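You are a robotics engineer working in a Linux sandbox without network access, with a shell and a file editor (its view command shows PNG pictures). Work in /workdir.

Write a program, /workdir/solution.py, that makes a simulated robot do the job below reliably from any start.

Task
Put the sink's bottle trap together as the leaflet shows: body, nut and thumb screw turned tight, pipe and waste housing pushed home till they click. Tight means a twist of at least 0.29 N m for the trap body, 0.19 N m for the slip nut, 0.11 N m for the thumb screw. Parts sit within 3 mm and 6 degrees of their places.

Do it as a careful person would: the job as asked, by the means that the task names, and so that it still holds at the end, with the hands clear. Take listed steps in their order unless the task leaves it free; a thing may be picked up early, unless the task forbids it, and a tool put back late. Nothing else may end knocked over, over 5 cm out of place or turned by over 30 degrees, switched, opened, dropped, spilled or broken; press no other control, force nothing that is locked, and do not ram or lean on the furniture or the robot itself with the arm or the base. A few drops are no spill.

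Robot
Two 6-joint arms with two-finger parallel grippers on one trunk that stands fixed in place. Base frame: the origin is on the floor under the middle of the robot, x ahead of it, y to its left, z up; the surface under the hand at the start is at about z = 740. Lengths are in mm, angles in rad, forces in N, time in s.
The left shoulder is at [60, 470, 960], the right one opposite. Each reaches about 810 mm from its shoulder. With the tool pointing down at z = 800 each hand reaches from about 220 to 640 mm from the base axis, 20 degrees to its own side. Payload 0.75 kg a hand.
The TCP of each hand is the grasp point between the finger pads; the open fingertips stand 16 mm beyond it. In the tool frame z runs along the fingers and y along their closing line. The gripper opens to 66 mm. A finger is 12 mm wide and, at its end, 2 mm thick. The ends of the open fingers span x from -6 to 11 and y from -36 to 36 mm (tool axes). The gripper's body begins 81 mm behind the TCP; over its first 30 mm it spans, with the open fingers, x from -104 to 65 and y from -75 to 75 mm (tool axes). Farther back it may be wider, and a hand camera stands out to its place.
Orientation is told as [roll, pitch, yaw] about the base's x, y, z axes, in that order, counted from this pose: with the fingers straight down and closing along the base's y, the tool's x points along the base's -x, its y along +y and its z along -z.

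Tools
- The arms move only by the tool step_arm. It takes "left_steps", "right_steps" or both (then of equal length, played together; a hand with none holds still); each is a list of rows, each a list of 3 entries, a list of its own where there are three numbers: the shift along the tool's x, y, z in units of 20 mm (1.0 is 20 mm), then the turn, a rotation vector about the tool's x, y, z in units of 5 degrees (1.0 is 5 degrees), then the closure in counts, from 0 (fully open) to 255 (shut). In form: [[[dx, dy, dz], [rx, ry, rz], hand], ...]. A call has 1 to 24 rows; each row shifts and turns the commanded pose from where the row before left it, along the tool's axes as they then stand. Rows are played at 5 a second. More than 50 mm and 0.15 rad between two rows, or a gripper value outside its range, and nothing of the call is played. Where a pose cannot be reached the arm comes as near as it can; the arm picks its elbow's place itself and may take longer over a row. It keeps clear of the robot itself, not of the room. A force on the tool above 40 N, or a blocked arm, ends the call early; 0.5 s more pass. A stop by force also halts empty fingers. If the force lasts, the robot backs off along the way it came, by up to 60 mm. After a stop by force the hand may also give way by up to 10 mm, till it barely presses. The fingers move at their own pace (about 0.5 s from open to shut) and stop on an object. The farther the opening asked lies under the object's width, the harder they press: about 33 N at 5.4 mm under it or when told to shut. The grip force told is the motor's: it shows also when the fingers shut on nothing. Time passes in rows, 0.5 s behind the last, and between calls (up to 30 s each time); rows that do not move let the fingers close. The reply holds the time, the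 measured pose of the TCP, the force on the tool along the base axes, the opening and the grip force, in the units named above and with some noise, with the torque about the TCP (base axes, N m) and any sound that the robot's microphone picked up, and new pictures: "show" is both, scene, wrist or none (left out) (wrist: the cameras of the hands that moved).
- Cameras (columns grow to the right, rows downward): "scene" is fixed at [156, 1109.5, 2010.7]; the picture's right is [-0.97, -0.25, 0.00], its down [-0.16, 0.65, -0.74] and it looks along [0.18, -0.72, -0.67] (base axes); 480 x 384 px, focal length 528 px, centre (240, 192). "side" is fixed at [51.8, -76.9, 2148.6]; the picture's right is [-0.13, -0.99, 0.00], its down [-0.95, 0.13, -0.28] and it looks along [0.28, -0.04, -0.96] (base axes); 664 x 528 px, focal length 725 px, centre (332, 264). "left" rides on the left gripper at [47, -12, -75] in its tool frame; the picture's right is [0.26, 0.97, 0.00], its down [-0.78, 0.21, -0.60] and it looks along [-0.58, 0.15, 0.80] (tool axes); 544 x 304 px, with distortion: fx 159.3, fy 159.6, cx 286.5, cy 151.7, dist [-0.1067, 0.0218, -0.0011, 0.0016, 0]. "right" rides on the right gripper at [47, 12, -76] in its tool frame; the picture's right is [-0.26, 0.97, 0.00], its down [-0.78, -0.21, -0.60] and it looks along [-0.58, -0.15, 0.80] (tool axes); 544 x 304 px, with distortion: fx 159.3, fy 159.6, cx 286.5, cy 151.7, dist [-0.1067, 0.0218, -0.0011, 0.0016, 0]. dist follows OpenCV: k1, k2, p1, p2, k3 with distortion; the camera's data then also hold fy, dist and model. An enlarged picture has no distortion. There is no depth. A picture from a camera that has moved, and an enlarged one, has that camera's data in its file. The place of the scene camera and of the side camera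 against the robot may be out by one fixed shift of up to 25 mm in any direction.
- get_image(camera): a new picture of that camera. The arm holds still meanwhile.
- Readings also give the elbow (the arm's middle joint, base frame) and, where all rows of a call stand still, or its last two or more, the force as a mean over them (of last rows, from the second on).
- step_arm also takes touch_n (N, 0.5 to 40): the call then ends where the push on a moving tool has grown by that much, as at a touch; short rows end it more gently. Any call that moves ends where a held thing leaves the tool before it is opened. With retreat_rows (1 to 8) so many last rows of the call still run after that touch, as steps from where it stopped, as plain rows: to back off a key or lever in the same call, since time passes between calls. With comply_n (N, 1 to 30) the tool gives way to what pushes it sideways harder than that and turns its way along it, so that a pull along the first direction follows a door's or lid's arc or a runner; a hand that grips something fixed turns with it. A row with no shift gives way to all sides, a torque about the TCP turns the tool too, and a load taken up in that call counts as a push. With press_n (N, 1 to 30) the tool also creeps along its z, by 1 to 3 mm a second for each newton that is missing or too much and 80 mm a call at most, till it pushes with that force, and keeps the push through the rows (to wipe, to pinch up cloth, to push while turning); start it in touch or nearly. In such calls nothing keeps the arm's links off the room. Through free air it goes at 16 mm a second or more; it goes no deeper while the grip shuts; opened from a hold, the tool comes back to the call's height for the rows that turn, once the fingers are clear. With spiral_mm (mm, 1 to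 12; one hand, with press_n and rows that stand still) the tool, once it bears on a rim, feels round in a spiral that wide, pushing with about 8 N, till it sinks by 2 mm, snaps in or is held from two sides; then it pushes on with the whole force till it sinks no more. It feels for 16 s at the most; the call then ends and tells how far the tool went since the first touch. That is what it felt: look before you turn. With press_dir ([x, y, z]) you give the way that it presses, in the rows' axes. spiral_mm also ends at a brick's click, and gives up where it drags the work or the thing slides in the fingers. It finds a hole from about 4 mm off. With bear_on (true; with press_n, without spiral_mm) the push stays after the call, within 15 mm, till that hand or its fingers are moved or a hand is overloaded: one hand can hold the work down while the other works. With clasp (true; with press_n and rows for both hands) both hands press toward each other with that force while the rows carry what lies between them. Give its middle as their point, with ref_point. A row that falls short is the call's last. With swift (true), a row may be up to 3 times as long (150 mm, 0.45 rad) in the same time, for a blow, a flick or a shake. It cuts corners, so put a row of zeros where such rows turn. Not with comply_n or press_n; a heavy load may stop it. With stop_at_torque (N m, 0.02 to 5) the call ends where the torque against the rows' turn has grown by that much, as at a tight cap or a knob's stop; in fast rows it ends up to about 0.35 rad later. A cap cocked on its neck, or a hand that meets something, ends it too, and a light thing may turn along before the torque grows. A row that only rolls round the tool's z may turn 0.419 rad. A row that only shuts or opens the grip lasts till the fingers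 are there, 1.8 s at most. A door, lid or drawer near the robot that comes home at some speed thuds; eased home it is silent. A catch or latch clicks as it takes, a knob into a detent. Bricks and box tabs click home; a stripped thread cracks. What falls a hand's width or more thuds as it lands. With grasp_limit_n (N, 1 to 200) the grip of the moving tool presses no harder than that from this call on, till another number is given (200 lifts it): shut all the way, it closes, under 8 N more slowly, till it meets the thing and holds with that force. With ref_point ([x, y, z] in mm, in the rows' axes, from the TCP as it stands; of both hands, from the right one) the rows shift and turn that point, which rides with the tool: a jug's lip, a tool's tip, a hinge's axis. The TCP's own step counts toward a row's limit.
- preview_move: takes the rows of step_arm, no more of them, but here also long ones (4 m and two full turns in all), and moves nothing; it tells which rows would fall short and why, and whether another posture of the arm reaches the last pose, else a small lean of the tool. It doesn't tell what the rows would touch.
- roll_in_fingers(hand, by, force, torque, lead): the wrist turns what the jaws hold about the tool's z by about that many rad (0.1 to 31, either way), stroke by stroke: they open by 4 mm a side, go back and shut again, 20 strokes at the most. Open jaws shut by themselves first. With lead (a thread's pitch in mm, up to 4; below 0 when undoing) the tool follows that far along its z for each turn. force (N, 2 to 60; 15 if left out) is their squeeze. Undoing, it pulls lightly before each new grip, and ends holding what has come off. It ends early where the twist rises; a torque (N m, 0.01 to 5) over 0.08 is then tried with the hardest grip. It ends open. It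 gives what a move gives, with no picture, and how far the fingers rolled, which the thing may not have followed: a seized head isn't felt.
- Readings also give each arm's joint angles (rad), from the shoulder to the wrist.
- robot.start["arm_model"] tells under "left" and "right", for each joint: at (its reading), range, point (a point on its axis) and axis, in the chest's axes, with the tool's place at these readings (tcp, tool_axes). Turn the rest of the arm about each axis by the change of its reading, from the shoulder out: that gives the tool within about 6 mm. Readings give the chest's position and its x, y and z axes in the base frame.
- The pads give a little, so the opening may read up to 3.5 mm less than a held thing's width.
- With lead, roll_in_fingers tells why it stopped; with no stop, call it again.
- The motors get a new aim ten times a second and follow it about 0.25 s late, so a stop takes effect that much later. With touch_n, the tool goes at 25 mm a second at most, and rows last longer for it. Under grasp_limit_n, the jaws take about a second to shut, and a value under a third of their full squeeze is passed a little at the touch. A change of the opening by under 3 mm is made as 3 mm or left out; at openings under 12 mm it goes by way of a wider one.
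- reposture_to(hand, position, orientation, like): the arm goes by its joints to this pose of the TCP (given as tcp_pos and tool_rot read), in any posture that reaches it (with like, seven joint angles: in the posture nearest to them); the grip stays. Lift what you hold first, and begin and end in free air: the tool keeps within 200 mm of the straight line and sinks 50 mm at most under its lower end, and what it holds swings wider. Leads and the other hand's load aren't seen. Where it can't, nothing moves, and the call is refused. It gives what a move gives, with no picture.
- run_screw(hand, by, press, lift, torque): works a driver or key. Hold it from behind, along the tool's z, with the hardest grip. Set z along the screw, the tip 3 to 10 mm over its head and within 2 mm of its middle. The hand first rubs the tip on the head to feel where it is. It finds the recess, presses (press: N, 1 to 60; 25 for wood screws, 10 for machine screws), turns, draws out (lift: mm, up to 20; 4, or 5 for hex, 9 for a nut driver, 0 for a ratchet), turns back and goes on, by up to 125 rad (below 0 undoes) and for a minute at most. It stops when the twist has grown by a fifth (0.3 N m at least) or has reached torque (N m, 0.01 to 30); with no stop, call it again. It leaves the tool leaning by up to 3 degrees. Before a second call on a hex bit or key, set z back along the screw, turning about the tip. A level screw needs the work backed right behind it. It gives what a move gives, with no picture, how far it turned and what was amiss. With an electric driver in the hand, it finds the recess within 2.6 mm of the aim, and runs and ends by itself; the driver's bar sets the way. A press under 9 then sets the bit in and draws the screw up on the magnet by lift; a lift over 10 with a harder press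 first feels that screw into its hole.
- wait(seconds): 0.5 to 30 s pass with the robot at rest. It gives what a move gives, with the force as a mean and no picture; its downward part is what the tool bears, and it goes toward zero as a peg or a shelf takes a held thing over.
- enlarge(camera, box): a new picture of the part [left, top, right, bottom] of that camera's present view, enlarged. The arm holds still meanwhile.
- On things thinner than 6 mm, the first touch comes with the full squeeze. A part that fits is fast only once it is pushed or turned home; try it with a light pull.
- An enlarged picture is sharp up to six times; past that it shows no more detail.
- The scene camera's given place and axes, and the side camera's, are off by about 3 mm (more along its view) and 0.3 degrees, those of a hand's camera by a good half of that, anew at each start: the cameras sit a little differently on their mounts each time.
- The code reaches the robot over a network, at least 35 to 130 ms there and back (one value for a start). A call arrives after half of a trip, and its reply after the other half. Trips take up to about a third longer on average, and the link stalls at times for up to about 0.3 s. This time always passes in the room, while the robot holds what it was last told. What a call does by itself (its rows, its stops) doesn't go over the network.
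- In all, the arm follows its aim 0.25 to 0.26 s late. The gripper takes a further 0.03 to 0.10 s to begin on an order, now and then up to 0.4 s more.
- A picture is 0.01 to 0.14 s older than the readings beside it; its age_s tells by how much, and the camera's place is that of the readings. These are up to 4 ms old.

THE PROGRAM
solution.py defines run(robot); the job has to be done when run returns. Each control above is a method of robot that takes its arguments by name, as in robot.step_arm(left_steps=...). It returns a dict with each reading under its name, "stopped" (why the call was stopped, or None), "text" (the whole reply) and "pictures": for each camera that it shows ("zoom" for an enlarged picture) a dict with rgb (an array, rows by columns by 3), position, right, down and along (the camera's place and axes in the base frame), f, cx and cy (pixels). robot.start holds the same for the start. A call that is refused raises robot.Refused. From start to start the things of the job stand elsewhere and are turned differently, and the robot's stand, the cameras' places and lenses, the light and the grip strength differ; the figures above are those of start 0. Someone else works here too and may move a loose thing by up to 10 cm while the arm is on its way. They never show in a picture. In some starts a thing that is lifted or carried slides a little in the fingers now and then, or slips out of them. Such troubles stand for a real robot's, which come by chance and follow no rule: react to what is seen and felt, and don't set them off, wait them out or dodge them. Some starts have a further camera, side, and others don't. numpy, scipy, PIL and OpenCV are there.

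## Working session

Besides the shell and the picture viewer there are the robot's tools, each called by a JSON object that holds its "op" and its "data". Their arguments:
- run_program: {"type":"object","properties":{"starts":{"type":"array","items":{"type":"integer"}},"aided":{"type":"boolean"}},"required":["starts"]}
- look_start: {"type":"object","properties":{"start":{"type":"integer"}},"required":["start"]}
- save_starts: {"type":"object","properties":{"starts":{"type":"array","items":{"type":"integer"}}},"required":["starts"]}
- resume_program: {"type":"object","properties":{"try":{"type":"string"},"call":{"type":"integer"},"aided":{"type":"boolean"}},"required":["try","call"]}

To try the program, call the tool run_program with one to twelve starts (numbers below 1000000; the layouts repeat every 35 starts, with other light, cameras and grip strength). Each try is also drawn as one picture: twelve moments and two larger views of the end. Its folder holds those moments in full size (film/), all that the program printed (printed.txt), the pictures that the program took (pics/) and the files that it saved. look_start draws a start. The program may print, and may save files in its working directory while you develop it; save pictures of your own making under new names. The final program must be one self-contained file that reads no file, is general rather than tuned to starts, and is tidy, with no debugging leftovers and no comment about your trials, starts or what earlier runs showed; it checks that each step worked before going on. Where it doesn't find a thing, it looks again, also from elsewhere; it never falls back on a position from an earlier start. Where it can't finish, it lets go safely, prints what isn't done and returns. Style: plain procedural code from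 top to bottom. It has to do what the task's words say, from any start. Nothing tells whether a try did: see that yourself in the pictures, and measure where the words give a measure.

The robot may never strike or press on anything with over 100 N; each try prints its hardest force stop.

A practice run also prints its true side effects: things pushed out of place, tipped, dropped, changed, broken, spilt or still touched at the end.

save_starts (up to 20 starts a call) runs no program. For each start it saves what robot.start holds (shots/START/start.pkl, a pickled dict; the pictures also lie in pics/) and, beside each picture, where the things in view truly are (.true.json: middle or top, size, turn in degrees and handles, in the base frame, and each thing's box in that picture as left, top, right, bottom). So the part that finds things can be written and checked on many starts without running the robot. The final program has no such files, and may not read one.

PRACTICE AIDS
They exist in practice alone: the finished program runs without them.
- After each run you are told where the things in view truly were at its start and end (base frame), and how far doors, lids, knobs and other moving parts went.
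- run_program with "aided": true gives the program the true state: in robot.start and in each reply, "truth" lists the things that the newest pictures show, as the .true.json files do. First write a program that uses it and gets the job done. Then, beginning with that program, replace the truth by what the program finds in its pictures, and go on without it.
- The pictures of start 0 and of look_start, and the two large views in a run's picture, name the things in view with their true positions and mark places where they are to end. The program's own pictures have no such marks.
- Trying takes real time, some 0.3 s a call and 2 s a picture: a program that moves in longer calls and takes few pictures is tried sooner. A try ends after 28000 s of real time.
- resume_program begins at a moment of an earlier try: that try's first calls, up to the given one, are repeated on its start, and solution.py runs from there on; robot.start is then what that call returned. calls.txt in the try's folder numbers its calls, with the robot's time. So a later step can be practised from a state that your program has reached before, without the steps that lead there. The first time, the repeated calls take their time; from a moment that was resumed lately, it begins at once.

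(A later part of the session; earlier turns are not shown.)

```bash
cd /workdir && cat src/7_steps.py
```

```text
# ---------------------------------------------------------------- putting the trap together

# The height of each part's foot over the bowl's when it is home, in the leaflet's order.
SEATS = {"seal": 30, "body": 33, "washer": 108.8, "nut": 99, "pipe": 73, "housing": 144, "gasket": 180.5,
         "strainer": 174.5, "screw": 162.5}
# A part whose foot has come lower than this has found its way in.
MOUTHS = {"body": 44.5, "nut": 109.8, "pipe": 103, "housing": 154, "strainer": 181.5, "screw": 171}
# The thread's pitch, the twist that makes it tight, the heights at which the helper may hold the stack against
# that twist, and how far the stack may be lifted for it.
THREADS = {"body": Record(lead=3, torque=.29, holds=[13.5], lifts=range(50, 121, 10)),
           "nut": Record(lead=3, torque=.19, holds=[54, 60, 66, 72], lifts=[0]),
           "screw": Record(lead=1, torque=.11, holds=[149], lifts=[0])}
# The height of the shoulder by which a part is pushed home, and the part's width above that.
SHOULDERS = {"pipe": (71, 32), "housing": (36, 42.4)}
AXIAL = [0.0]
SLANTED = np.radians([0, 15, -15, 30, -30, 45, -45, 55, -55, 65, -65])
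ANY_WAY, EVERY_WAY = np.radians(range(-165, 181, 15)), np.radians(range(-177, 181, 3))
WRIST_END = 2.85
SIDE_PAD = FINGERTIPS - 9 * Z


def upright(name):
    pose = pose_of(state.things[name])
    return frame(swing(pose[:3, 2], Z) @ pose[:3, :3], pose[:3, 3])


def stack_pose():
    """The upright pose of the bowl with all that is on it so far."""
    return upright("bowl")


def stand_on_board(spread):
    """Starts a new belief that the stack stands level on the board, about where it was last believed."""
    pose = stack_pose()
    state.things["bowl"] = new_thing("bowl", shift((BOARD_TOP - pose[2, 3]) * Z) @ pose, [spread, spread, .7, .008, .008, .1])


def spot_cost(hand, name, spot):
    """How ill a spot suits for this hand to leave a part there for the worker."""
    near_stack = max(0, 135 - norm((spot - state.site)[:2]))
    awkward = max(0, reach(WORKER, spot) - 490, 330 - reach(WORKER, spot), reach(hand, spot) - 570)
    return (awkward / 70) ** 2 + near_stack / 50 + norm(spot - middle_of(state.things[name])) / 1000


def taking_cost(name, pose, pitches):
    """How hard it would be for the worker to take the part if it lay at this pose."""
    thing, state.things[name] = state.things[name], new_thing(name, pose, NUDGED)
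    cost = cheapest(usable_grips(WORKER, name, pitches)).cost
    state.things[name] = thing
    return cost


def plan_relay(name, lying_cost=3.5, ways=ANY_WAY):
    """The cheapest way for either hand to leave a part, upright if it can, where the worker takes it easily."""
    plans = []
    for hand, rest in itertools.product(HANDS, [rest for rest in RESTS[name] if not rest or 80 < rest < 95]):
        spots = free_spots(name, lambda spot: spot_cost(hand, name, spot) + (lying_cost if rest and name != "pipe" else 0))
        pitches = SLANTED if rest else AXIAL
        plans.append(plan_move(hand, name, ways, spots, np.radians(rest), lambda pose: taking_cost(name, pose, pitches)))
    return cheapest(plans)


def foot_on(name, base):
    return (inv(pose_of(state.things[base])) @ pose_of(state.things[name]))[:3, 3]


def on_top_of(name, base="bowl"):
    if name == base or name not in state.things or base not in state.things:
        return False
    foot = foot_on(name, base)
    return norm(foot[:2]) < 10 and foot[2] < state.shapes[base].height + 6


def prepare(name, pitches, goals, lean=0.0, then=lambda pose: 0):
    """Moves or turns a part till the worker can set it on one of these goals, and gives the plan for that."""
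    for moves in range(7):
        if on_peg(name):
            grip = cheapest(grip for hand in HANDS for grip in usable_grips(hand, name, SLANTED))
            if grip.cost == np.inf:
                break
            unseat(grip.hand, name, grip)
            continue
        plan = plan_move(WORKER, name, pitches, goals, lean, then)
        if plan.cost < np.inf and strain(WORKER, pose_of(state.things[name]) @ plan.grip.pose) < .75 + .2 * moves:
            return plan
        relay = plan_relay(name, 3.5 + 6 * moves)
        if relay.cost == plan.cost == np.inf:
            relay = plan_relay(name, ways=EVERY_WAY)
        if relay.cost < np.inf:
            move_part(name, relay)
        elif plan.cost < np.inf:
            return plan
        else:
            break
    raise Trouble(f"the {name} cannot be taken")


def fetch(name, base="bowl"):
    """Has the worker take a part so that it can stand it on another. The screw is stood in the block for that."""
    if name == "screw" and base == "bowl" and pose_of(state.things[name])[2, 2] < .97:
        fetch(name, "block")
        bring_over(name, "block")
        insert(name, 2, 13, "block")
        let_go(WORKER)
        back_off(WORKER)
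    pitches = SLANTED if name == "pipe" or base == "block" else AXIAL
    top = apply(upright(base), Z * (state.shapes[base].height + (10 if name in RINGS else -2)))
    pick(WORKER, name, prepare(name, pitches, [(top, 0)]).grip)


def line_up(name, base="bowl"):
    """Looks at the held part and the one under it, and sets it upright on that one's axis. Tells whether both showed."""
    view = picture_with(WORKER, [name, base])
    if not sight(view, name, held_spread(WORKER)):
        check_held(WORKER, name)
    seen = sight(view, base, SHOVED)
    place = frame(upright(name)[:3, :3], apply(upright(base), Z * (state.shapes[base].height - 8)))
    straighten(WORKER, place @ inv(own_pose(state.things[name])))
    return seen


def peek_at(base, tool):
    """Looks at a standing part from over this pose of the tool, but from one side, where the load does not hide it."""
    for turn in (PI, PI / 2, -PI / 2, 0):
        for aside, height in itertools.product((50, 25), (HOVER, 45)):
            pose = shift(height * Z + aside * rot(Z * turn) @ unit(tool[:3, 0] * [1, 1, 0])) @ tool
            if strain(WORKER, pose) < np.inf and clearance(WORKER, joints_for(WORKER, pose), spare=movable(WORKER)) > 12:
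                travel(WORKER, joints_for(WORKER, pose))
                if sight(picture_with(WORKER, [base], 15), base, SHOVED):
                    return
                break
    raise Lost(base)


def bring_over(name, base="bowl", wrist=0.0):
    """Holds the part over a standing one, on its axis, with the wrist's roll near this value."""
    held = own_pose(state.things[name])
    options = []
    for yaw in np.arange(24) * PI / 12:
        place = frame(rot(Z * yaw), Z * (state.shapes[base].height - 8))
        tool = shift(upright(base)[:3, 3]) @ place @ inv(held)
        cost = room_for(WORKER, tool, state.grip[WORKER].opening, base)
        if cost < np.inf:
            cost += (.3 if wrist else .05) * abs(joints_for(WORKER, tool)[5] - wrist)
            options.append(Record(cost=cost, place=place, tool=tool))
    if not options:
        raise Trouble(f"the {name} cannot be brought to its place")
    place, tool = cheapest(options).place, cheapest(options).tool
    come_over(WORKER, tool)
    if not line_up(name, base):
        peek_at(base, tool)
        come_over(WORKER, shift(upright(base)[:3, 3]) @ place @ inv(own_pose(state.things[name])))
        line_up(name, base)


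def lower(name, height, base="bowl", bear=4, aside=0 * X):
    """Steers the held part's foot down a standing one's axis toward this height."""
    steer(WORKER, own_pose(state.things[name])[:3, 3], apply(pose_of(state.things[base]), Z * height + aside), bear=bear,
          narrow=max(12, state.shapes[base].height + 6 - height))


def insert(name, height, inside, base="bowl"):
    """Lowers the held part toward a height. While it stops higher than `inside`, it is lifted and tried again."""
    for aside in [0 * X] * 3 + [.9 * heading(turn * 2.4) for turn in range(6)]:
        lower(name, height, base, aside=aside)
        foot = foot_on(name, base)
        if foot[2] < inside and norm(foot[:2]) < 3.5:
            return
        ease_off(WORKER)
        back_off(WORKER, 45)
        slide(WORKER, -15 * Z)
        line_up(name, base)
    raise Trouble(f"the {name} does not go in")


def on_axis(name, height):
    """The part's pose if it stood on the stack's axis at this height."""
    return frame(upright(name)[:3, :3], apply(stack_pose(), Z * height))


def perches(name):
    """Poses in which a part may have come to rest on the stack, the likeliest first."""
    low, top = on_axis(name, SEATS[name] + 4), on_axis(name, state.shapes["bowl"].height)
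    return askew(low, .18, 1) + askew(low, .33, 5) + askew(top, 0, 9) + askew(top, .1, 18) + askew(low, .4, 26)


def seat_of(name):
    """Looks at a part left on the stack, from above and from the side: its pose in the bowl's frame."""
    stand_on_board(2)
    state.things[name] = new_thing(name, on_axis(name, SEATS[name]), SETTLED)
    for wish in ((0, .35, 0), (.9, .9, 1.5)):
        face(WORKER, middle_of(state.things[name]) - .25 * SEATS[name] * Z, wish, 150 + .4 * SEATS[name])
        view = picture_with(WORKER, [name, "bowl"], 3)
        sight(view, "bowl", None if state.things["bowl"].sightings else SHOVED)
        if not sight(view, name, SETTLED, perches(name)[:16] if name in RINGS and not wish[0] else []):
            raise Lost(name)
    if not state.things["bowl"].sightings:
        raise Lost("bowl")
    return inv(stack_pose()) @ pose_of(state.things[name])


def reach_over(name, point, yaw, opening):
    """Brings the empty fingertips, closing across this yaw, to a point told from the foot of the stack."""
    tools = [frame(pointing(turn), stack_pose()[:3, 3] + point) @ shift(-FINGERTIPS) for turn in (yaw, yaw + PI)]
    state.opening[WORKER] = opening
    come_over(WORKER, min(tools, key=lambda tool: room_for(WORKER, tool, opening, name, "bowl")))
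    check(WORKER, "bowl", SHOVED)
    steer(WORKER, FINGERTIPS, stack_pose()[:3, 3] + point)


def coax(name, seat):
    """Pinches the low side of a washer that rides on the rim of its recess flush with the equally wide bore below."""
    way = unit((20 * pose_of(state.things[name])[:3, 2] - stack_pose()[:3, :3] @ seat[:3, 3]) * [1, 1, 0])
    reach_over(name, 18.5 * way + (SEATS[name] - 2) * Z, np.arctan2(way[1], way[0]) + PI / 2, 30)
    set_fingers(WORKER, 13, 3)
    set_fingers(WORKER, 3, 2)
    set_fingers(WORKER, 30)
    back_off(WORKER)
    state.opening[WORKER] = OPEN
    pause(WORKER)


def press_down(name, seat, opening, force, on_high_side):
    """Presses a ring home with both fingertips: on its high and low side, or on the two sides between."""
    lean = pose_of(state.things[name])[:3, 2]
    yaw = np.arctan2(lean[1], lean[0]) + (PI / 2 if on_high_side else 0)
    reach_over(name, Z * (seat[2, 3] + state.shapes[name].height + 1), yaw, opening)
    press(WORKER, force)
    set_fingers(WORKER, OPEN)
    back_off(WORKER)


def centre(name, seat):
    """Shuts the fingers lightly round a part and the equally wide rim under it, along the line on which it is off."""
    offset = stack_pose()[:3, :2] @ seat[:2, 3]
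    reach_over(name, offset / 3 + Z * (SEATS[name] - 5), np.arctan2(offset[1], offset[0]) + PI / 2, OPEN)
    set_fingers(WORKER, 50, 3)
    set_fingers(WORKER, OPEN)
    back_off(WORKER)


def add_to_stack(name):
    """From now on the part counts as a piece of the bowl. The inner edges of those under it are in the dark."""
    seat = frame((inv(stack_pose()) @ upright(name))[:3, :3], Z * SEATS[name])
    pieces = [(profile.copy(), pose) for profile, pose in state.shapes["bowl"].pieces]
    for profile, pose in pieces:
        if name not in RINGS and pose[2, 2] > .5:
            profile[profile[:, 1].argmax() + 1:, 2] = 0
    pieces += [(profile, seat @ pose) for profile, pose in state.things.pop(name).shape.pieces]
    state.shapes["bowl"] = make_shape(pieces)
    stand_on_board(1)


def sweep_gap(joints, centre):
    """The room between the helper at these joints and the worker's open hand rolling about an upright axis."""
    balls, radii = arm_balls(HELPER, joints, OPEN)
    hand = np.vstack([np.pad(np.vstack(finger_points(OPEN)), ((0, 0), (0, 1))), GRIPPER_BALLS])
    out, up = norm((balls - centre)[:, :2], axis=1), (balls - centre)[:, 2]
    gaps = np.hypot(out[:, None] - norm(hand[:, :2], axis=1), up[:, None] + hand[:, 2])
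    return (gaps - radii[:, None] - hand[:, 3]).min()


def side_grip(name, pose, spare=()):
    """The helper's easiest level grip round the stack at this pose, clear of the worker as it screws a part on."""
    stack, options = new_thing("bowl", pose, NUDGED), []
    spare = ["arm", "bowl", name, *spare]
    _, hold, _, bite, _ = HOLDS[name][0]
    work = apply(pose, Z * (SEATS[name] + hold - bite + FINGERTIPS[2]))
    for lift in THREADS[name].lifts:
        for height, turn, tilt in itertools.product(THREADS[name].holds, np.radians(range(-60, 31, 10)), (1.3, 1.4, 1.5, 1.57)):
            point = apply(pose, Z * height)
            tool = frame(pointing(bearing(HELPER, point) + turn, tilt), point) @ shift(-SIDE_PAD)
            way_in = [tool @ shift(-back * Z) for back in (0, 15, 30, 55, 80)]
            path = [joints_for(HELPER, shift(lift * Z) @ step) for step in way_in]
            if all(joints is not None and joints[2] > .6 for joints in path):
                gap = min(distance_to(stack, apply(step, np.vstack(finger_points(OPEN)))).min() for step in way_in)
                room = min([clearance(HELPER, joints, OPEN, spare, True) for joints in path]
                           + [sweep_gap(path[0], work + lift * Z) + 3])
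                if gap > 4 and room > 6:
                    options.append(Record(tool=shift(lift * Z) @ tool, height=height, lift=lift, opening=OPEN,
                                          cost=.3 * abs(path[0][3]) + 5 / room + 3 / gap + height / 200))
        if options:
            break
    return cheapest(options)


def steady(name):
    """The helper takes hold of the stack, so that it cannot turn with this part. The worker may lift it for that."""
    grip = side_grip(name, stack_pose())
    if grip.cost == np.inf:
        raise Trouble("the other hand cannot get at the trap")
    if grip.lift:
        attach("bowl", WORKER, SLID)
        back_off(WORKER, grip.lift + 2)
    way, state.opening[HELPER] = grip.tool[:3, 2], OPEN
    travel(HELPER, joints_for(HELPER, shift(25 * Z - 100 * way) @ grip.tool))
    state.grip[HELPER] = grip
    slide(HELPER, 25 * way - 20 * Z)
    for short in (50, 0):
        check(HELPER, "bowl", SLID if grip.lift else NUDGED)
        creep(HELPER, SIDE_PAD, apply(pose_of(state.things["bowl"]), Z * grip.height) - short * way, 8)
    set_fingers(HELPER, 20, 3)
    set_fingers(HELPER, 20)
    attach("bowl", None, [2, 2, 2, .02, .02, .05])


def stand_back():
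    if state.grip[HELPER]:
        way = tool_pose(HELPER)[:3, 2]
        set_fingers(HELPER, OPEN)
        state.grip[HELPER] = None
        slide(HELPER, -70 * way)
        slide(HELPER, 25 * Z - 30 * way)


def regrip(name, wrist):
    """Opens the worker's fingers round a part on its thread, rolls the wrist to this angle and grips again."""
    grip = state.grip[WORKER]
    let_go(WORKER)
    roll(WORKER, wrist, .4)
    state.drag += (abs(twist_on(WORKER)) - state.drag) / 4
    check(WORKER, name, SETTLED)
    if state.grip[HELPER] and state.grip[HELPER].lift:  # A stack that is held up drifts, but stays on the part's axis.
        state.things["bowl"] = new_thing("bowl", pose_of(state.things[name]) @ shift(-SEATS[name] * Z), SETTLED)
    target = apply(pose_of(state.things[name]) @ grip.pose, grip.pad)
    miss = target - apply(tool_pose(WORKER), grip.pad)
    if miss[2] > 2.5:
        take_weight(WORKER)
    elif miss[2] < -2.5:
        steer(WORKER, grip.pad, target)
    if norm(miss[:2]) > 3:
        creep(WORKER, grip.pad, target, 2, Z)
    set_fingers(WORKER, grip.width - 7, 3)
    set_fingers(WORKER, grip.width - 12)
    state.grip[WORKER] = grip
    attach(name, WORKER, SLID)


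def twist_on(hand):
    return state.reply[hand + "_moment"][2]


def stroke(lead, torque):
    """Turns the held part as far as the wrist goes. Tells whether it came tight."""
    bear_down(WORKER, 3 - push_on(WORKER))
    if roll(WORKER, WRIST_END - .2, .07, lead, stop_at_torque=.1):
        return False
    for end in state.joints[WORKER][5] + .03 * np.arange(1, 10):
        roll(WORKER, min(end, 3), .07)
        if twist_on(WORKER) > torque + state.drag + .12:
            return True
    return False


def stand_stack():
    """The worker lowers the stack till it stands on the board."""
    foot = pose_of(state.things["bowl"])[:3, 3]
    steer(WORKER, own_pose(state.things["bowl"])[:3, 3], np.r_[foot[:2], BOARD_TOP - 3], bear=3)


def take_back(name):
    """Takes the stack from the helper and stands it on the board, its outlet out of the helper's way."""
    home = stack_pose()
    home[2, 3] = BOARD_TOP
    later = side_grip("nut", home, [name, "washer"])
    way, outlet = (later if later.cost < np.inf else state.grip[HELPER]).tool[:3, 2], pose_of(state.things[name])[:3, 0]
    turn = np.arctan2(np.cross(way, outlet)[2], way @ outlet)
    regrip(name, -turn / 2)
    attach("bowl", WORKER, SLID)
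    stand_back()
    roll(WORKER, turn / 2, .14)
    stand_stack()
```

```bash
cd /workdir && cat src/8_run.py; cat build.sh; cat dev/full.py; cat dev/dbg.py
```

```text
# ---------------------------------------------------------------- the steps

LATE_PARTS = ("pipe", "housing", "gasket", "strainer", "screw")


def crowding(name, spot):
    """How much a stack on this spot would be in the way of the hand that takes a part."""
    room = norm((middle_of(state.things[name]) - spot)[:2])
    return (max(0, (135 if name in LATE_PARTS else 115) - room) / 28) ** 2


def site_cost(spot):
    """How ill a spot suits for building the trap: it must be in reach of both arms and clear of the other parts."""
    awkward = max(0, reach(WORKER, spot) - 440, reach(HELPER, spot) - 715, 330 - spot[0])
    return (awkward / 30) ** 2 + 3 * crowding("block", spot) + sum(min(crowding(name, spot), 1.5) for name in SEATS)


def clear_site():
    """Moves the parts away that lie too near to where the trap will stand."""
    for name in SEATS:
        if crowding(name, state.site) > 1.5:
            rest = np.radians(RESTS[name][0])
            spots = free_spots(name, lambda spot: spot_cost(WORKER, name, spot) + 3 * (norm(spot - state.site) < 125))
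            move_part(name, prepare(name, ANY_WAY, spots, rest, lambda pose: taking_cost(name, pose, SLANTED if rest else AXIAL)))


def place_bowl(name):
    """Stands the bowl where both arms can work on it."""
    pose = pose_of(state.things[name])
    spots = [(spot, cost + .5) for spot, cost in free_spots(name, site_cost, SEATS)[:8]]
    if angle(pose[:3, 2], Z) < .05 and abs(pose[2, 3] - BOARD_TOP) < 4:
        spots.append((pose[:3, 3], site_cost(pose[:3, 3])))
    state.site = min(spots, key=lambda spot: spot[1] + min(9, side_grip("nut", shift(spot[0]), SEATS).cost))[0]
    clear_site()
    if norm(state.site - pose[:3, 3]) > 1:
        move_part(name, prepare(name, SLANTED, [(state.site, 0)]))


def is_home(name, seat, slack=1.0):
    return angle(seat[:3, 2], Z) < .04 * slack and norm(seat[:2, 3]) < 1.4 * slack and seat[2, 3] < SEATS[name] + 1.4 * slack


def put_on(name):
    """Lets a part go as far down on the stack as the fingers can take it."""
    fetch(name)
    bring_over(name)
    if name in MOUTHS:
        insert(name, max(SEATS[name], MOUTHS[name] - 19), MOUTHS[name])
    else:
        overhang = FINGERTIPS[2] - own_pose(state.things[name])[2, 3]
        lower(name, SEATS[name] - 3 if name == "washer" else state.shapes["bowl"].height + 1.5 + max(0, overhang), bear=2.5)
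    let_go(WORKER)
    back_off(WORKER)


def lay_in(name):
    """Puts a ring or the strainer in its place and sees that it lies flat."""
    if not on_top_of(name):
        put_on(name)
    for attempt, slack in enumerate(np.linspace(1, 1.3, 6) * (1 if name in ("seal", "washer") else 1.3)):
        seat = seat_of(name)
        lean, other_way = angle(seat[:3, 2], Z), attempt % 2
        if is_home(name, seat, slack):
            return
        if not on_top_of(name):
            break
        if name == "washer":
            coax(name, seat)
        elif name == "seal" and (norm(seat[:2, 3]) < 2.5 or other_way):
            press_down(name, seat, 51.5, 30, lean < .15 or other_way and norm(seat[:2, 3]) < 1.5)
        elif name == "gasket" and lean > .06 and not other_way:
            press_down(name, seat, 48, 12, True)
        else:
            centre(name, seat)
    raise Trouble(f"the {name} does not lie in its place")


def push_home(name):
    """Puts the pipe or the housing on and pushes it down till it clicks."""
    if not on_top_of(name):
        put_on(name)
    height, width = SHOULDERS[name]
    for force in (34, 37, 37):
        seat = seat_of(name)
        if "snap" in state.heard and is_home(name, seat, 2):
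            return
        reach_over(name, Z * (seat[2, 3] + height + 1), bearing(WORKER, stack_pose()[:3, 3]), width + 12)
        set_fingers(WORKER, width - 7, 3)
        press(WORKER, force)
        set_fingers(WORKER, OPEN)
        back_off(WORKER)
    raise Trouble(f"the {name} does not click home")


def screw_on(name):
    """Starts a part on its thread and turns it, stroke by stroke, till it is tight."""
    thread = THREADS[name]
    if on_top_of(name):
        found = usable_grips(WORKER, name, AXIAL)
        if not found:
            raise Trouble(f"the {name} cannot be taken")
        take(WORKER, name, found[0])
        regrip(name, -WRIST_END)
    else:
        fetch(name)
        bring_over(name, wrist=-2.6)
    if 0 in thread.lifts:
        steady(name)
        line_up(name)
    insert(name, SEATS[name], MOUTHS[name])
    bear_down(WORKER, 10 - push_on(WORKER))
    roll(WORKER, WRIST_END, .14, thread.lead, stop_at_torque=.25)
    bear_down(WORKER, -push_on(WORKER))
    if not state.grip[HELPER]:
        steady(name)
    for _ in range(12):
        regrip(name, -WRIST_END)
        if stroke(thread.lead, thread.torque):
            break
    else:
        raise Trouble(f"the {name} does not come tight")
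    if state.grip[HELPER].lift:
        take_back(name)
    let_go(WORKER)
    back_off(WORKER)
    stand_back()
    if not is_home(name, seat_of(name), 2):
        raise Trouble(f"the {name} is tight before it is home")


STEPS = {"bowl": place_bowl, "seal": lay_in, "body": screw_on, "washer": lay_in, "nut": screw_on, "pipe": push_home,
         "housing": push_home, "gasket": lay_in, "strainer": lay_in, "screw": screw_on}


# ---------------------------------------------------------------- when a step goes wrong

def land(name):
    """Starts a new belief that the part has come straight down onto the board."""
    pose = pose_of(state.things[name])
    fall = apply(pose, state.shapes[name].hull)[:, 2].min() - BOARD_TOP
    state.things[name] = new_thing(name, shift(-fall * Z) @ pose, SETTLED)


def lay_down(hand):
    """Lowers what the fingers hold, however they hold it, onto a free spot till it touches, and lets go."""
    thing = held_by(hand)
    drop = max(FINGERTIPS[2], apply(own_pose(thing), thing.shape.hull)[:, 2].max())
    for spot, _ in free_spots(thing.name, lambda spot: abs(reach(hand, spot) - 430) / 100):
        tool = frame(pointing(bearing(hand, spot)), spot + drop * Z)
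        if room_for(hand, tool, OPEN, thing.name) < np.inf:
            come_over(hand, tool)
            steer(hand, FINGERTIPS, spot + 2 * Z, bear=3)
            break
    let_go(hand)
    back_off(hand)
    land(thing.name)


def clear_stack():
    """Takes both hands off the stack. The helper keeps it only if it holds it up."""
    held = [thing.name for thing in state.things.values() if thing.hand == WORKER]
    helper = None if held_by(HELPER) else state.grip[HELPER]
    bears = helper and helper.lift and state.opening[HELPER] < OPEN
    if len(held) > 1 and not bears:
        stand_back()
        stand_stack()
    if any(map(on_top_of, held)):
        let_go(WORKER)
    if clearance(WORKER, state.joints[WORKER], spare=["arm"]) < 10:
        back_off(WORKER)
    if helper and not bears:
        stand_back()


def is_empty(hand):
    pause(hand, 3)
    return state.width[hand] < (state.opening[hand] + state.grip[hand].width) / 2 - 1


def seen_in_hand(hand, name):
    try:
        check_held(hand, name)
    except Lost:
        return False
    return True


def recover(trouble, keep):
    """Brings the hands into free air and finds out where things are. A held part is laid down unless it is to be kept."""
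    lost = [trouble.name] if isinstance(trouble, Lost) else []
    clear_stack()
    for hand in filter(held_by, HANDS):
        name = held_by(hand).name
        if is_empty(hand):
            let_go(hand)
            land(name)
            lost.append(name)
        elif not seen_in_hand(hand, name):
            lay_down(hand)
            lost.append(name)
        elif not keep:
            relay = plan_relay(name)
            if relay.cost < np.inf:
                put_down(hand, name, relay.pose)
            else:
                lay_down(hand)
                lost.append(name)
    for name in dict.fromkeys(lost):
        if name in state.things and not state.things[name].hand:
            at_stack = name in SEATS and "bowl" in state.things and norm(foot_on(name, "bowl")[:2]) < 30
            if at_stack:
                state.things[name] = new_thing(name, on_axis(name, SEATS[name] + 3), SETTLED)
            find_again(name, perches(name) if at_stack else [])
    search([name for name in STEPS if name == "bowl" or name not in state.done])


def carry_out(name):
    """Does one step of the leaflet, with several tries."""
    state.heard, trouble = "", None
    for attempt in range(7):
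        try:
            if trouble:
                recover(trouble, attempt % 2)
            STEPS[name](name)
            break
        except Exception as caught:
            trouble = caught
            print(f"At the {name}: {trouble}.")
    else:
        raise trouble
    if name in SEATS:
        add_to_stack(name)
    state.done.append(name)


def leave():
    """Lets go of everything safely and takes the hands away."""
    for hand in HANDS[::-1]:
        try:
            clear_stack()
            if held_by(hand):
                lay_down(hand)
            park(hand)
        except Exception as trouble:
            print(f"While leaving: {trouble}.")


def run(robot):
    start_up(robot)
    try:
        survey()
        for name in STEPS:
            carry_out(name)
    except Exception as trouble:
        print(f"Gave up, as {trouble}. Not fitted:", ", ".join(name for name in SEATS if name not in state.done))
    leave()
#!/bin/bash
# ./build.sh            -> final;  ./build.sh exp.py -> with dev tools and an experiment
cd /workdir; cat src/[1-9]*.py > solution.py
if [ -n "$1" ]; then cat dev/dbg.py "$@" >> solution.py; fi
python -c "compile(open('solution.py').read(),'s','exec')"
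# ======== dev only
import pickle, time, os, traceback, sys
DEV_LINE=sys._getframe().f_lineno
np.set_printoptions(linewidth=200, suppress=True, precision=2)
TRUE_NAMES={'trap bowl':'bowl','bowl seal':'seal','pipe washer':'washer','waste gasket':'gasket','slip nut':'nut','inlet pipe':'pipe','waste housing':'housing','waste strainer':'strainer','thumb screw':'screw','trap body':'body','trap board':'board','trap leaflet':'leaflet'}
VIEWS=[]; LOG=[]; TRUTH={}; CALLS=[0]; NOISY=[-9]
def say(*a):
    with open('o.txt','a') as f: print(*a,file=f)
class Spy:
    def __init__(s,robot): s.r=robot; s.start=robot.start; s.Refused=robot.Refused; s.eat(robot.start)
    def eat(s,r):
        for t in r.get('truth') or []: TRUTH[TRUE_NAMES.get(t['name'],t['name'])]=t
    def __getattr__(s,n):
        def f(**k):
            CALLS[0]+=1
            r=getattr(s.r,n)(**k); s.eat(r)
            if n not in('enlarge','get_image'):
                x=[l for l in r['text'].split('\n') if not l.startswith(('right_','chest','left_','time','truth','stops so')) and 'joints allow' not in l]
                if x or r['stopped']:
                    if CALLS[0]>NOISY[0]+2 or r['stopped'] or 'heard' in r['text']: say('   !!',CALLS[0],*[l.replace('; the commanded pose is now the measured one','').replace(', approached as far as the arm can','') for l in x or [r['stopped']]])
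                    NOISY[0]=CALLS[0]
                h=k.get('hand') or ('left' if 'left_steps' in k else 'right')
                note(r);state.aim[h]=PENDING[0];q=state.joints[h];c=read_joints(h,state.aim[h]);p=tool_pose(h)[:3,3];F=np.array(r[h+'_force']);b=bearing(h,p)
                LOG.append(dict(call=CALLS[0],hand=h,q=q,aim=state.aim[h],F=F,M=r[h+'_moment'],n=len(k.get(h+'_steps',[])),rows=k.get(h+'_steps'),stopped=r['stopped'],t=r['time']))
                with open('moves.txt','a') as g: print(CALLS[0],n[:4] if n!='step_arm' else '',h[0],len(k.get(h+'_steps',[])),f'r{reach(h,p):.1f} t{b*550:.1f} z{p[2]:.1f} F {F@heading(b):.0f} {F@heading(b+PI/2):.0f} {F[2]:.1f} Mz',r[h+'_moment'][2],'w',r[h+'_gripper_width'],r[h+'_grip_force'],f'q6 {q[5]:.2f} lag',*((q-c)*1e3).round().astype(int) if c is not None else '',*[f'{a}={b}' for a,b in k.items() if 'steps' not in a and n=='step_arm'],x or '',file=g)
            return r
        return f
def _peek(r,h):
    q=np.array(r[h+'_joint angles'])[[0,1,3,4,5,6]];q[[0,3,5]]*=-SIDE[h];return q
PENDING=[None];_order=order
def order(hand,aim,control,/,**k): PENDING[0]=aim;return _order(hand,aim,control,**k)
_snapshot=snapshot
def snapshot(hand,box):
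    v=_snapshot(hand,box); v.truth=dict(TRUTH); v.call=CALLS[0]; v.tag=[]; v.dots=[]; cv2.imwrite(f'v{v.call}.png',v.rgb[...,::-1])
    VIEWS.append(Record(**{k:x for k,x in vars(v).items() if k not in('rgb','maps')})); return v
def dump():
    pickle.dump(LOG,open('log.pkl','wb'))
    pickle.dump(dict(views=[{k:x for k,x in vars(v).items() if k!='maps'} for v in VIEWS],mount=state.mount,errors=state.errors,wood=state.wood,cov=state.errors_cov),open('views.pkl','wb'))
def outside(P,rad,cam=None):
    cam=cam or ('side' if 'side' in state.lens else 'scene');c=state.lens[cam];d=apply(inv(picture_pose(c)),P)
    u=c['f']*d[:2]/d[2]+[c['cx'],c['cy']];r=c['f']*rad/d[2]
    return state.robot.enlarge(camera=cam,box=[int(max(x,0)) for x in np.r_[u-r,u+r]])
def tr(n):
    t=TRUTH[n];return f"{n} {t['centre']} yaw {t['yaw']} tilt {t['tilt']} z {t['foot_top_z']}"
_edge_maps=edge_maps;_kept=[]
def edge_maps(view,scale):
    if not any(v is view for v in _kept):
        _kept.append(view)
        if len(_kept)>2: _kept.pop(0).maps={}
    return _edge_maps(view,scale)
def _dots(view,shape,pose):
    try: view.__dict__.setdefault('dots',[]).append(project(view,clear_outline(view,shape,pose,1.5,())[0]).astype(np.float32))
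    except Exception: pass
def desc(n):
    t=state.things[n];P=pose_of(t);s=f"{n} at {P[:3,3].round(1)} tilt {np.degrees(angle(P[:3,2],Z)):.1f}"
    if t.hand: O=own_pose(t);s+=f" in hand {O[:3,3].round(1)} axis {(O[:3,2]*57.3).round(1)}"
    return s
_match=match;LAST=[]
def match(view,thing,others=()):
    s=_match(view,thing,others);LAST.append(s);del LAST[:-30];return s
_sight=sight
def sight(view,name,spread=None,guesses=()):
    del LAST[:];old=state.things[name];ok=_sight(view,name,spread,guesses);LAST[1:]=sorted(LAST[1:],key=lambda s:s.support)[-1:];view.tag.append(name+('' if ok else '?'));t=state.things[name]
    _dots(view,t.shape,t.sightings[-1].pose if ok else LAST[-1].pose)
    say(f"#{view.call} {view.hand[0]} sight {'ok' if ok else 'FAIL'}{' new' if t is not old else ''}",' '.join(f's{s.support:.2f} h{s.share:.2f} x{s.surprise:.0f}' for s in LAST),desc(name));return ok
_identify=identify
def identify(hand,place,names,*a):
    before=set(state.things);ok=_identify(hand,place,names,*a);say(f'#{CALLS[0]} identify',place.round(),set(state.things)-before or 'NOTHING');return ok
def checkpoint(tag):
    say(f'== checkpoint {tag} call {CALLS[0]} t {state.reply["time"]}')
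    pickle.dump(({k:v for k,v in vars(state).items() if k not in('robot',)},CALLS[0],TRUTH),open(f'cp_{tag}.pkl','wb'))
def restore(robot):
    """Loads the checkpoint whose readings match this start, if any."""
    import glob
    if robot.start['time']==0: _start_up(Spy(robot));return False
    for f in sorted(glob.glob('/workdir/runs/*/cp_*.pkl'),reverse=True):
        o=open(os.path.dirname(f)+'/o.txt').read();tag=os.path.basename(f)[3:-4]
        t=[float(l.split()[-1]) for l in o.split('\n') if l.startswith(f'== checkpoint {tag} ')]
        if not t or abs(t[-1]-robot.start['time'])>40: continue
        d,c,T=pickle.load(open(f,'rb'))
        if all(norm(np.subtract(d['reply'][h+'_tcp_pos'],robot.start[h+'_tcp_pos']))<.9 for h in HANDS):
            vars(state).update(d);state.heard="";CALLS[0]=c;TRUTH.update(T);state.robot=Spy(robot);note(robot.start);say('restored',f);upgrade();return True
    raise RuntimeError('no checkpoint %s %s'%(robot.start['time'],robot.start['left_tcp_pos']))
_steer=steer
def steer(hand,tip,target,*a,**k):
    c=CALLS[0];ok=_steer(hand,tip,target,*a,**k);m=apply(tool_pose(hand),tip)-target;q=state.joints[hand][0]
    say(f'#{CALLS[0]} {hand[0]} steer {CALLS[0]-c} steps {"ok" if ok else "HIT"} rad {m@heading(q):.1f} tan {m@heading(q+PI/2):.1f} z {m[2]:.1f} F {state.reply[hand+"_force"]} reach {reach(hand,target):.0f}');return ok
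_pick=pick
def pick(hand,name,grip):
    T=pose_of(state.things[name])@grip.pose;say(f'#{CALLS[0]} PICK {name} {hand} w {grip.width} wall {grip.wall} tilt {np.degrees(angle(T[:3,2],-Z)):.0f} slant {T[2,1]:.2f} cost {grip.cost:.2f}')
    _pick(hand,name,grip);say('   width',state.width[hand],state.reply[hand+'_grip_force'])
def photo(hand,P,rad,tag):
    v=picture_of(hand,P,rad);v.tag.append(tag);return v
def turn_no(first):
    import glob
    return len([d for d in glob.glob('/workdir/runs/*/film.png') if int(d.split('/')[3][:3])>=first])
def inhand(hand,name,tag,z0=10):
    v=photo(hand,apply(tool_pose(hand),Z*z0),42,tag);best=None
    for z in (z0-4,z0,z0+4):
        for p in (-.5,-.25,0,.25,.5):
            s=_match(v,new_thing(name,frame(rot(Y*(PI+p)),[1,0,z])@shift(-SHAPES[name].middle),[2,1,3,.05,.12,.05],hand))
            if best is None or s.support>best.support: best=s
    O=camera_mount(hand)@best.pose;return f's{best.support:.2f} mid {apply(O,SHAPES[name].middle).round(1)} ax {(O[:2,2]*57.3).round()}'
def S(seat): return f'seat {seat[:3,3].round(1)} tilt {np.degrees(angle(seat[:3,2],Z)):.1f} bowl {stack_pose()[:3,3].round(1)}'
def upgrade():
    state.holds=dict(HOLDS);state.heard=""
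    if not isinstance(getattr(state,'grip',None),dict): g=getattr(state,'grip',None);state.grip={h:g if held_by(h) else None for h in HANDS}
_back_off=back_off
def back_off(hand,*a,**k):
    c=len(LOG);p=apply(tool_pose(hand),FINGERTIPS);w=approach_way(tool_pose(hand));_back_off(hand,*a,**k);q=state.joints[hand][0]
    D=np.array([apply(tool_pose(hand,l['q']),FINGERTIPS)-p for l in LOG[c:]]);D-=np.outer(D@w,w)
    if np.abs(D[:-1]).max()>2: say(f'#{CALLS[0]} back_off rad',(D@heading(q)).round(1),'tan',np.abs(D[:-1]@heading(q+PI/2)).max().round(1))
def cp(tag): pause('right');checkpoint(tag)
_stroke=stroke
def stroke(*a):
    c=len(LOG);ok=_stroke(*a);say(f'#{CALLS[0]} stroke',ok,f'drag {state.drag}',' '.join(f"{l['q'][5]:.2f}:{l['M'][2]:.2f}" for l in LOG[c:]),'w',state.width['right']);return ok
def T(*ns): state.robot.get_image(camera='scene');say('   T',*[tr(n) for n in ns])
def resync(hand):
    for k in range(8):
        if not slide(hand,Z*(3 if k%4<2 else -3),touch_n=.5): return
    say('no resync')
_press=press
def press(hand,*a):
    c=len(LOG);p=tool_pose(hand)[:3,3];ok=_press(hand,*a);h=heading(state.joints[hand][0])
    say(f'#{CALLS[0]} press',ok,' '.join(f"{l['F'][2]:.0f}:{(tool_pose(hand,l['q'])[:3,3]-p)@h:.1f}/{tool_pose(hand,l['q'])[2,3]-p[2]:.1f}" for l in LOG[c:]));return ok

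def tru(n): return tr(n) if n in TRUTH else n+' ?'
_recover=recover;NREC=[0]
def recover(trouble,keep):
    say(f'#{CALLS[0]} TROUBLE',trouble,'>'.join(f.name for f in traceback.extract_tb(trouble.__traceback__)[1:] if f.lineno<DEV_LINE))
    if TRUTH:
        for c in ('scene','side'):
            if c in state.lens: state.robot.get_image(camera=c)
        say('   T',*[tru(n) for n in {'bowl',getattr(trouble,'name','bowl'),list(STEPS)[len(state.done)]}])
    state.trouble=(getattr(trouble,'name',None),str(trouble));cp(f't{CALLS[0]}');state.trouble=None;dump();_recover(trouble,keep)
_seat_of=seat_of
def seat_of(name):
    s=_seat_of(name);say(f'#{CALLS[0]} SEAT',name,S(s));return s
_carry_out=carry_out
def carry_out(name):
    if name in state.done: return
    _carry_out(name);cp(name);dump()
    if name==LAST_STEP: raise Trouble('enough')
_survey=survey
def survey():
    if not state.things: _survey();cp('survey')
    elif getattr(state,'trouble',None):
        n,t=state.trouble;state.trouble=None;_recover(Lost(n) if n else Trouble(t),1)
_put_down=put_down
def put_down(hand,name,pose):
    say(f'#{CALLS[0]} PUT {name} at',pose[:3,3].round(),'lean',np.degrees(angle(pose[:3,2],Z)).round());_put_down(hand,name,pose)
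_steady=steady
def steady(name):
    _steady(name);g=state.grip[HELPER];say(f'#{CALLS[0]} STEADY h {g.height} lift {g.lift} w {state.width[HELPER]}')
_start_up=start_up;_run=run;LAST_STEP=None
def start_up(robot): pass
def run(robot):
    try: restore(robot);_run(state.robot);say('END done',len(state.done),'t',state.reply['time'],'cpu',time.process_time().__round__())
    except Exception: say('EXC',traceback.format_exc()[-900:]);print('EXC')
    finally: dump()
```

```bash
cd /workdir && for r in 5 7 8 13 15 16 18 2 11; do echo "-- $r"; awk '/checkpoint strainer/{f=1} f' runs/079_start$r/o.txt | grep ' stroke ' | tail -3 | cut -c1-190; done; cat dev/ed.py
```

```text
-- 5
#1579 stroke False drag 0.08634240627288818 -2.84:-0.04 -1.18:0.15 0.50:0.11 2.16:0.13 2.66:0.06 w 22.3
#1590 stroke False drag 0.08975680470466614 -2.84:0.08 -1.17:0.15 0.50:0.10 2.16:0.26 2.64:0.39 w 22.6
#1598 stroke True drag 0.08481760352849961 -2.83:-0.07 -2.75:-0.33 -2.75:0.32 w 22.0
-- 7
#2052 stroke False drag 0.06445240579545498 -2.87:0.04 -1.21:0.12 0.47:0.12 2.14:0.12 2.63:0.13 w 22.0
#2062 stroke False drag 0.06333930434659124 -2.86:0.06 -1.20:0.11 0.47:0.07 2.14:0.11 2.63:0.12 w 22.6
#2071 stroke True drag 0.06000447825994343 -2.86:0.07 -1.20:0.27 -0.41:-0.19 -0.40:0.34 w 22.2
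-- 8
#1898 stroke False drag 0.09219142436981202 -2.86:-0.11 -1.20:0.13 0.47:0.11 2.14:0.10 2.63:0.15 w 22.1
#1908 stroke False drag 0.08164356827735902 -2.86:-0.07 -1.20:0.10 0.47:0.15 2.15:0.13 2.63:0.12 w 22.5
#1918 stroke False drag 0.09123267620801927 -2.86:0.02 -1.20:0.08 0.47:0.12 2.14:0.40 2.62:0.48 w 22.3
-- 13
#1672 stroke False drag 0.09980898936279117 -2.83:-0.07 -1.17:0.13 0.49:0.18 2.16:0.16 2.65:0.15 w 22.1
#1682 stroke False drag 0.08985674202209337 -2.84:-0.03 -1.18:0.15 0.50:0.14 2.16:0.33 2.64:0.33 w 22.1
#1695 stroke True drag 0.09489255651657003 -2.83:0.01 -2.57:-0.19 -2.57:0.29 -2.55:0.37 w 22.1
-- 15
#1597 stroke False drag 0.06899443566799164 -2.86:-0.09 -1.20:0.14 0.47:0.08 2.15:0.14 2.63:0.10 w 22.1
#1607 stroke False drag 0.07674582675099373 -2.86:-0.05 -1.20:0.13 0.47:0.14 2.13:0.30 2.62:0.35 w 22.1
#1622 stroke True drag 0.08255937006324529 -2.86:-0.14 -2.83:-0.24 -2.83:0.29 -2.79:0.25 -2.76:0.24 -2.73:0.20 -2.69:0.18 -2.67:0.26 -2.65:0.29 -2.61:0.33 w 22.1
-- 16
#1672 stroke False drag 0.09943361461162567 -2.85:-0.11 -1.19:0.11 0.49:0.15 2.17:0.17 2.65:0.21 w 22.1
#1682 stroke False drag 0.10207521095871926 -2.84:-0.05 -1.17:0.12 0.49:0.19 2.16:0.32 2.64:0.44 w 22.2
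#1694 stroke True drag 0.09655640821903944 -2.84:-0.02 -2.78:-0.35 -2.78:0.19 -2.74:0.15 -2.72:0.28 -2.68:0.30 -2.66:0.38 w 22.1
-- 18
#1484 stroke False drag 0.09721741437911988 -2.85:-0.03 -1.20:0.12 0.48:0.10 2.15:0.14 2.63:0.12 w 22.5
#1494 stroke False drag 0.0954130607843399 -2.85:-0.04 -1.19:0.16 0.48:0.17 2.15:0.15 2.64:0.15 w 22.2
#1504 stroke True drag 0.09405979558825493 -2.85:0.00 -1.19:0.14 0.48:0.15 2.07:-0.39 2.08:0.41 w 22.2
-- 2
#1662 stroke False drag 0.09849625051021575 -2.83:-0.08 -1.18:0.15 0.50:0.09 2.17:0.13 2.66:0.14 w 22.1
#1672 stroke False drag 0.08887218788266181 -2.83:-0.13 -1.17:0.11 0.50:0.13 2.16:0.30 2.65:0.40 w 22.1
#1685 stroke True drag 0.08915414091199636 -2.83:-0.02 -2.77:-0.30 -2.77:0.27 -2.74:0.19 -2.71:0.24 -2.68:0.25 -2.66:0.31 -2.63:0.39 w 22.1
-- 11
#1894 stroke False drag 0.08152181506156922 -2.84:0.08 -1.17:0.15 0.50:0.13 2.16:0.12 2.65:0.16 w 22.1
#1904 stroke False drag 0.07864136129617691 -2.84:-0.10 -1.18:0.16 0.50:0.10 2.16:0.20 2.64:0.42 w 22.1
#1919 stroke True drag 0.06898102097213268 -2.85:-0.05 -2.79:-0.31 -2.78:0.21 -2.75:0.22 -2.73:0.24 -2.69:0.28 -2.66:0.42 w 22.1
import sys
def sub(f,a,b,n=1):
    p='/workdir/'+f if '/' in f else '/workdir/src/'+[x for x in __import__('os').listdir('/workdir/src') if x.startswith(f)][0]
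    s=open(p).read()
    if s.count(a)!=n: print('!!! count',s.count(a),f,a[:70]);return
    open(p,'w').write(s.replace(a,b))
def put(f,name,text):
    "replace top-level def name (or append)"
    import re
    p='/workdir/'+f if '/' in f else '/workdir/src/'+[x for x in __import__('os').listdir('/workdir/src') if x.startswith(f)][0]
    s=open(p).read();m=re.search(r'^def '+name+r'\(.*?\n(?=\n\n|\S|\Z)',s,re.S|re.M)
    text=text.strip('\n')+'\n' if text else ''
    if m: s=s[:m.start()]+text+(s[m.end():] if text else s[m.end():].lstrip('\n'))
    else: s=s.rstrip('\n')+'\n\n\n'+text+'\n\n'
    open(p,'w').write(s)
```

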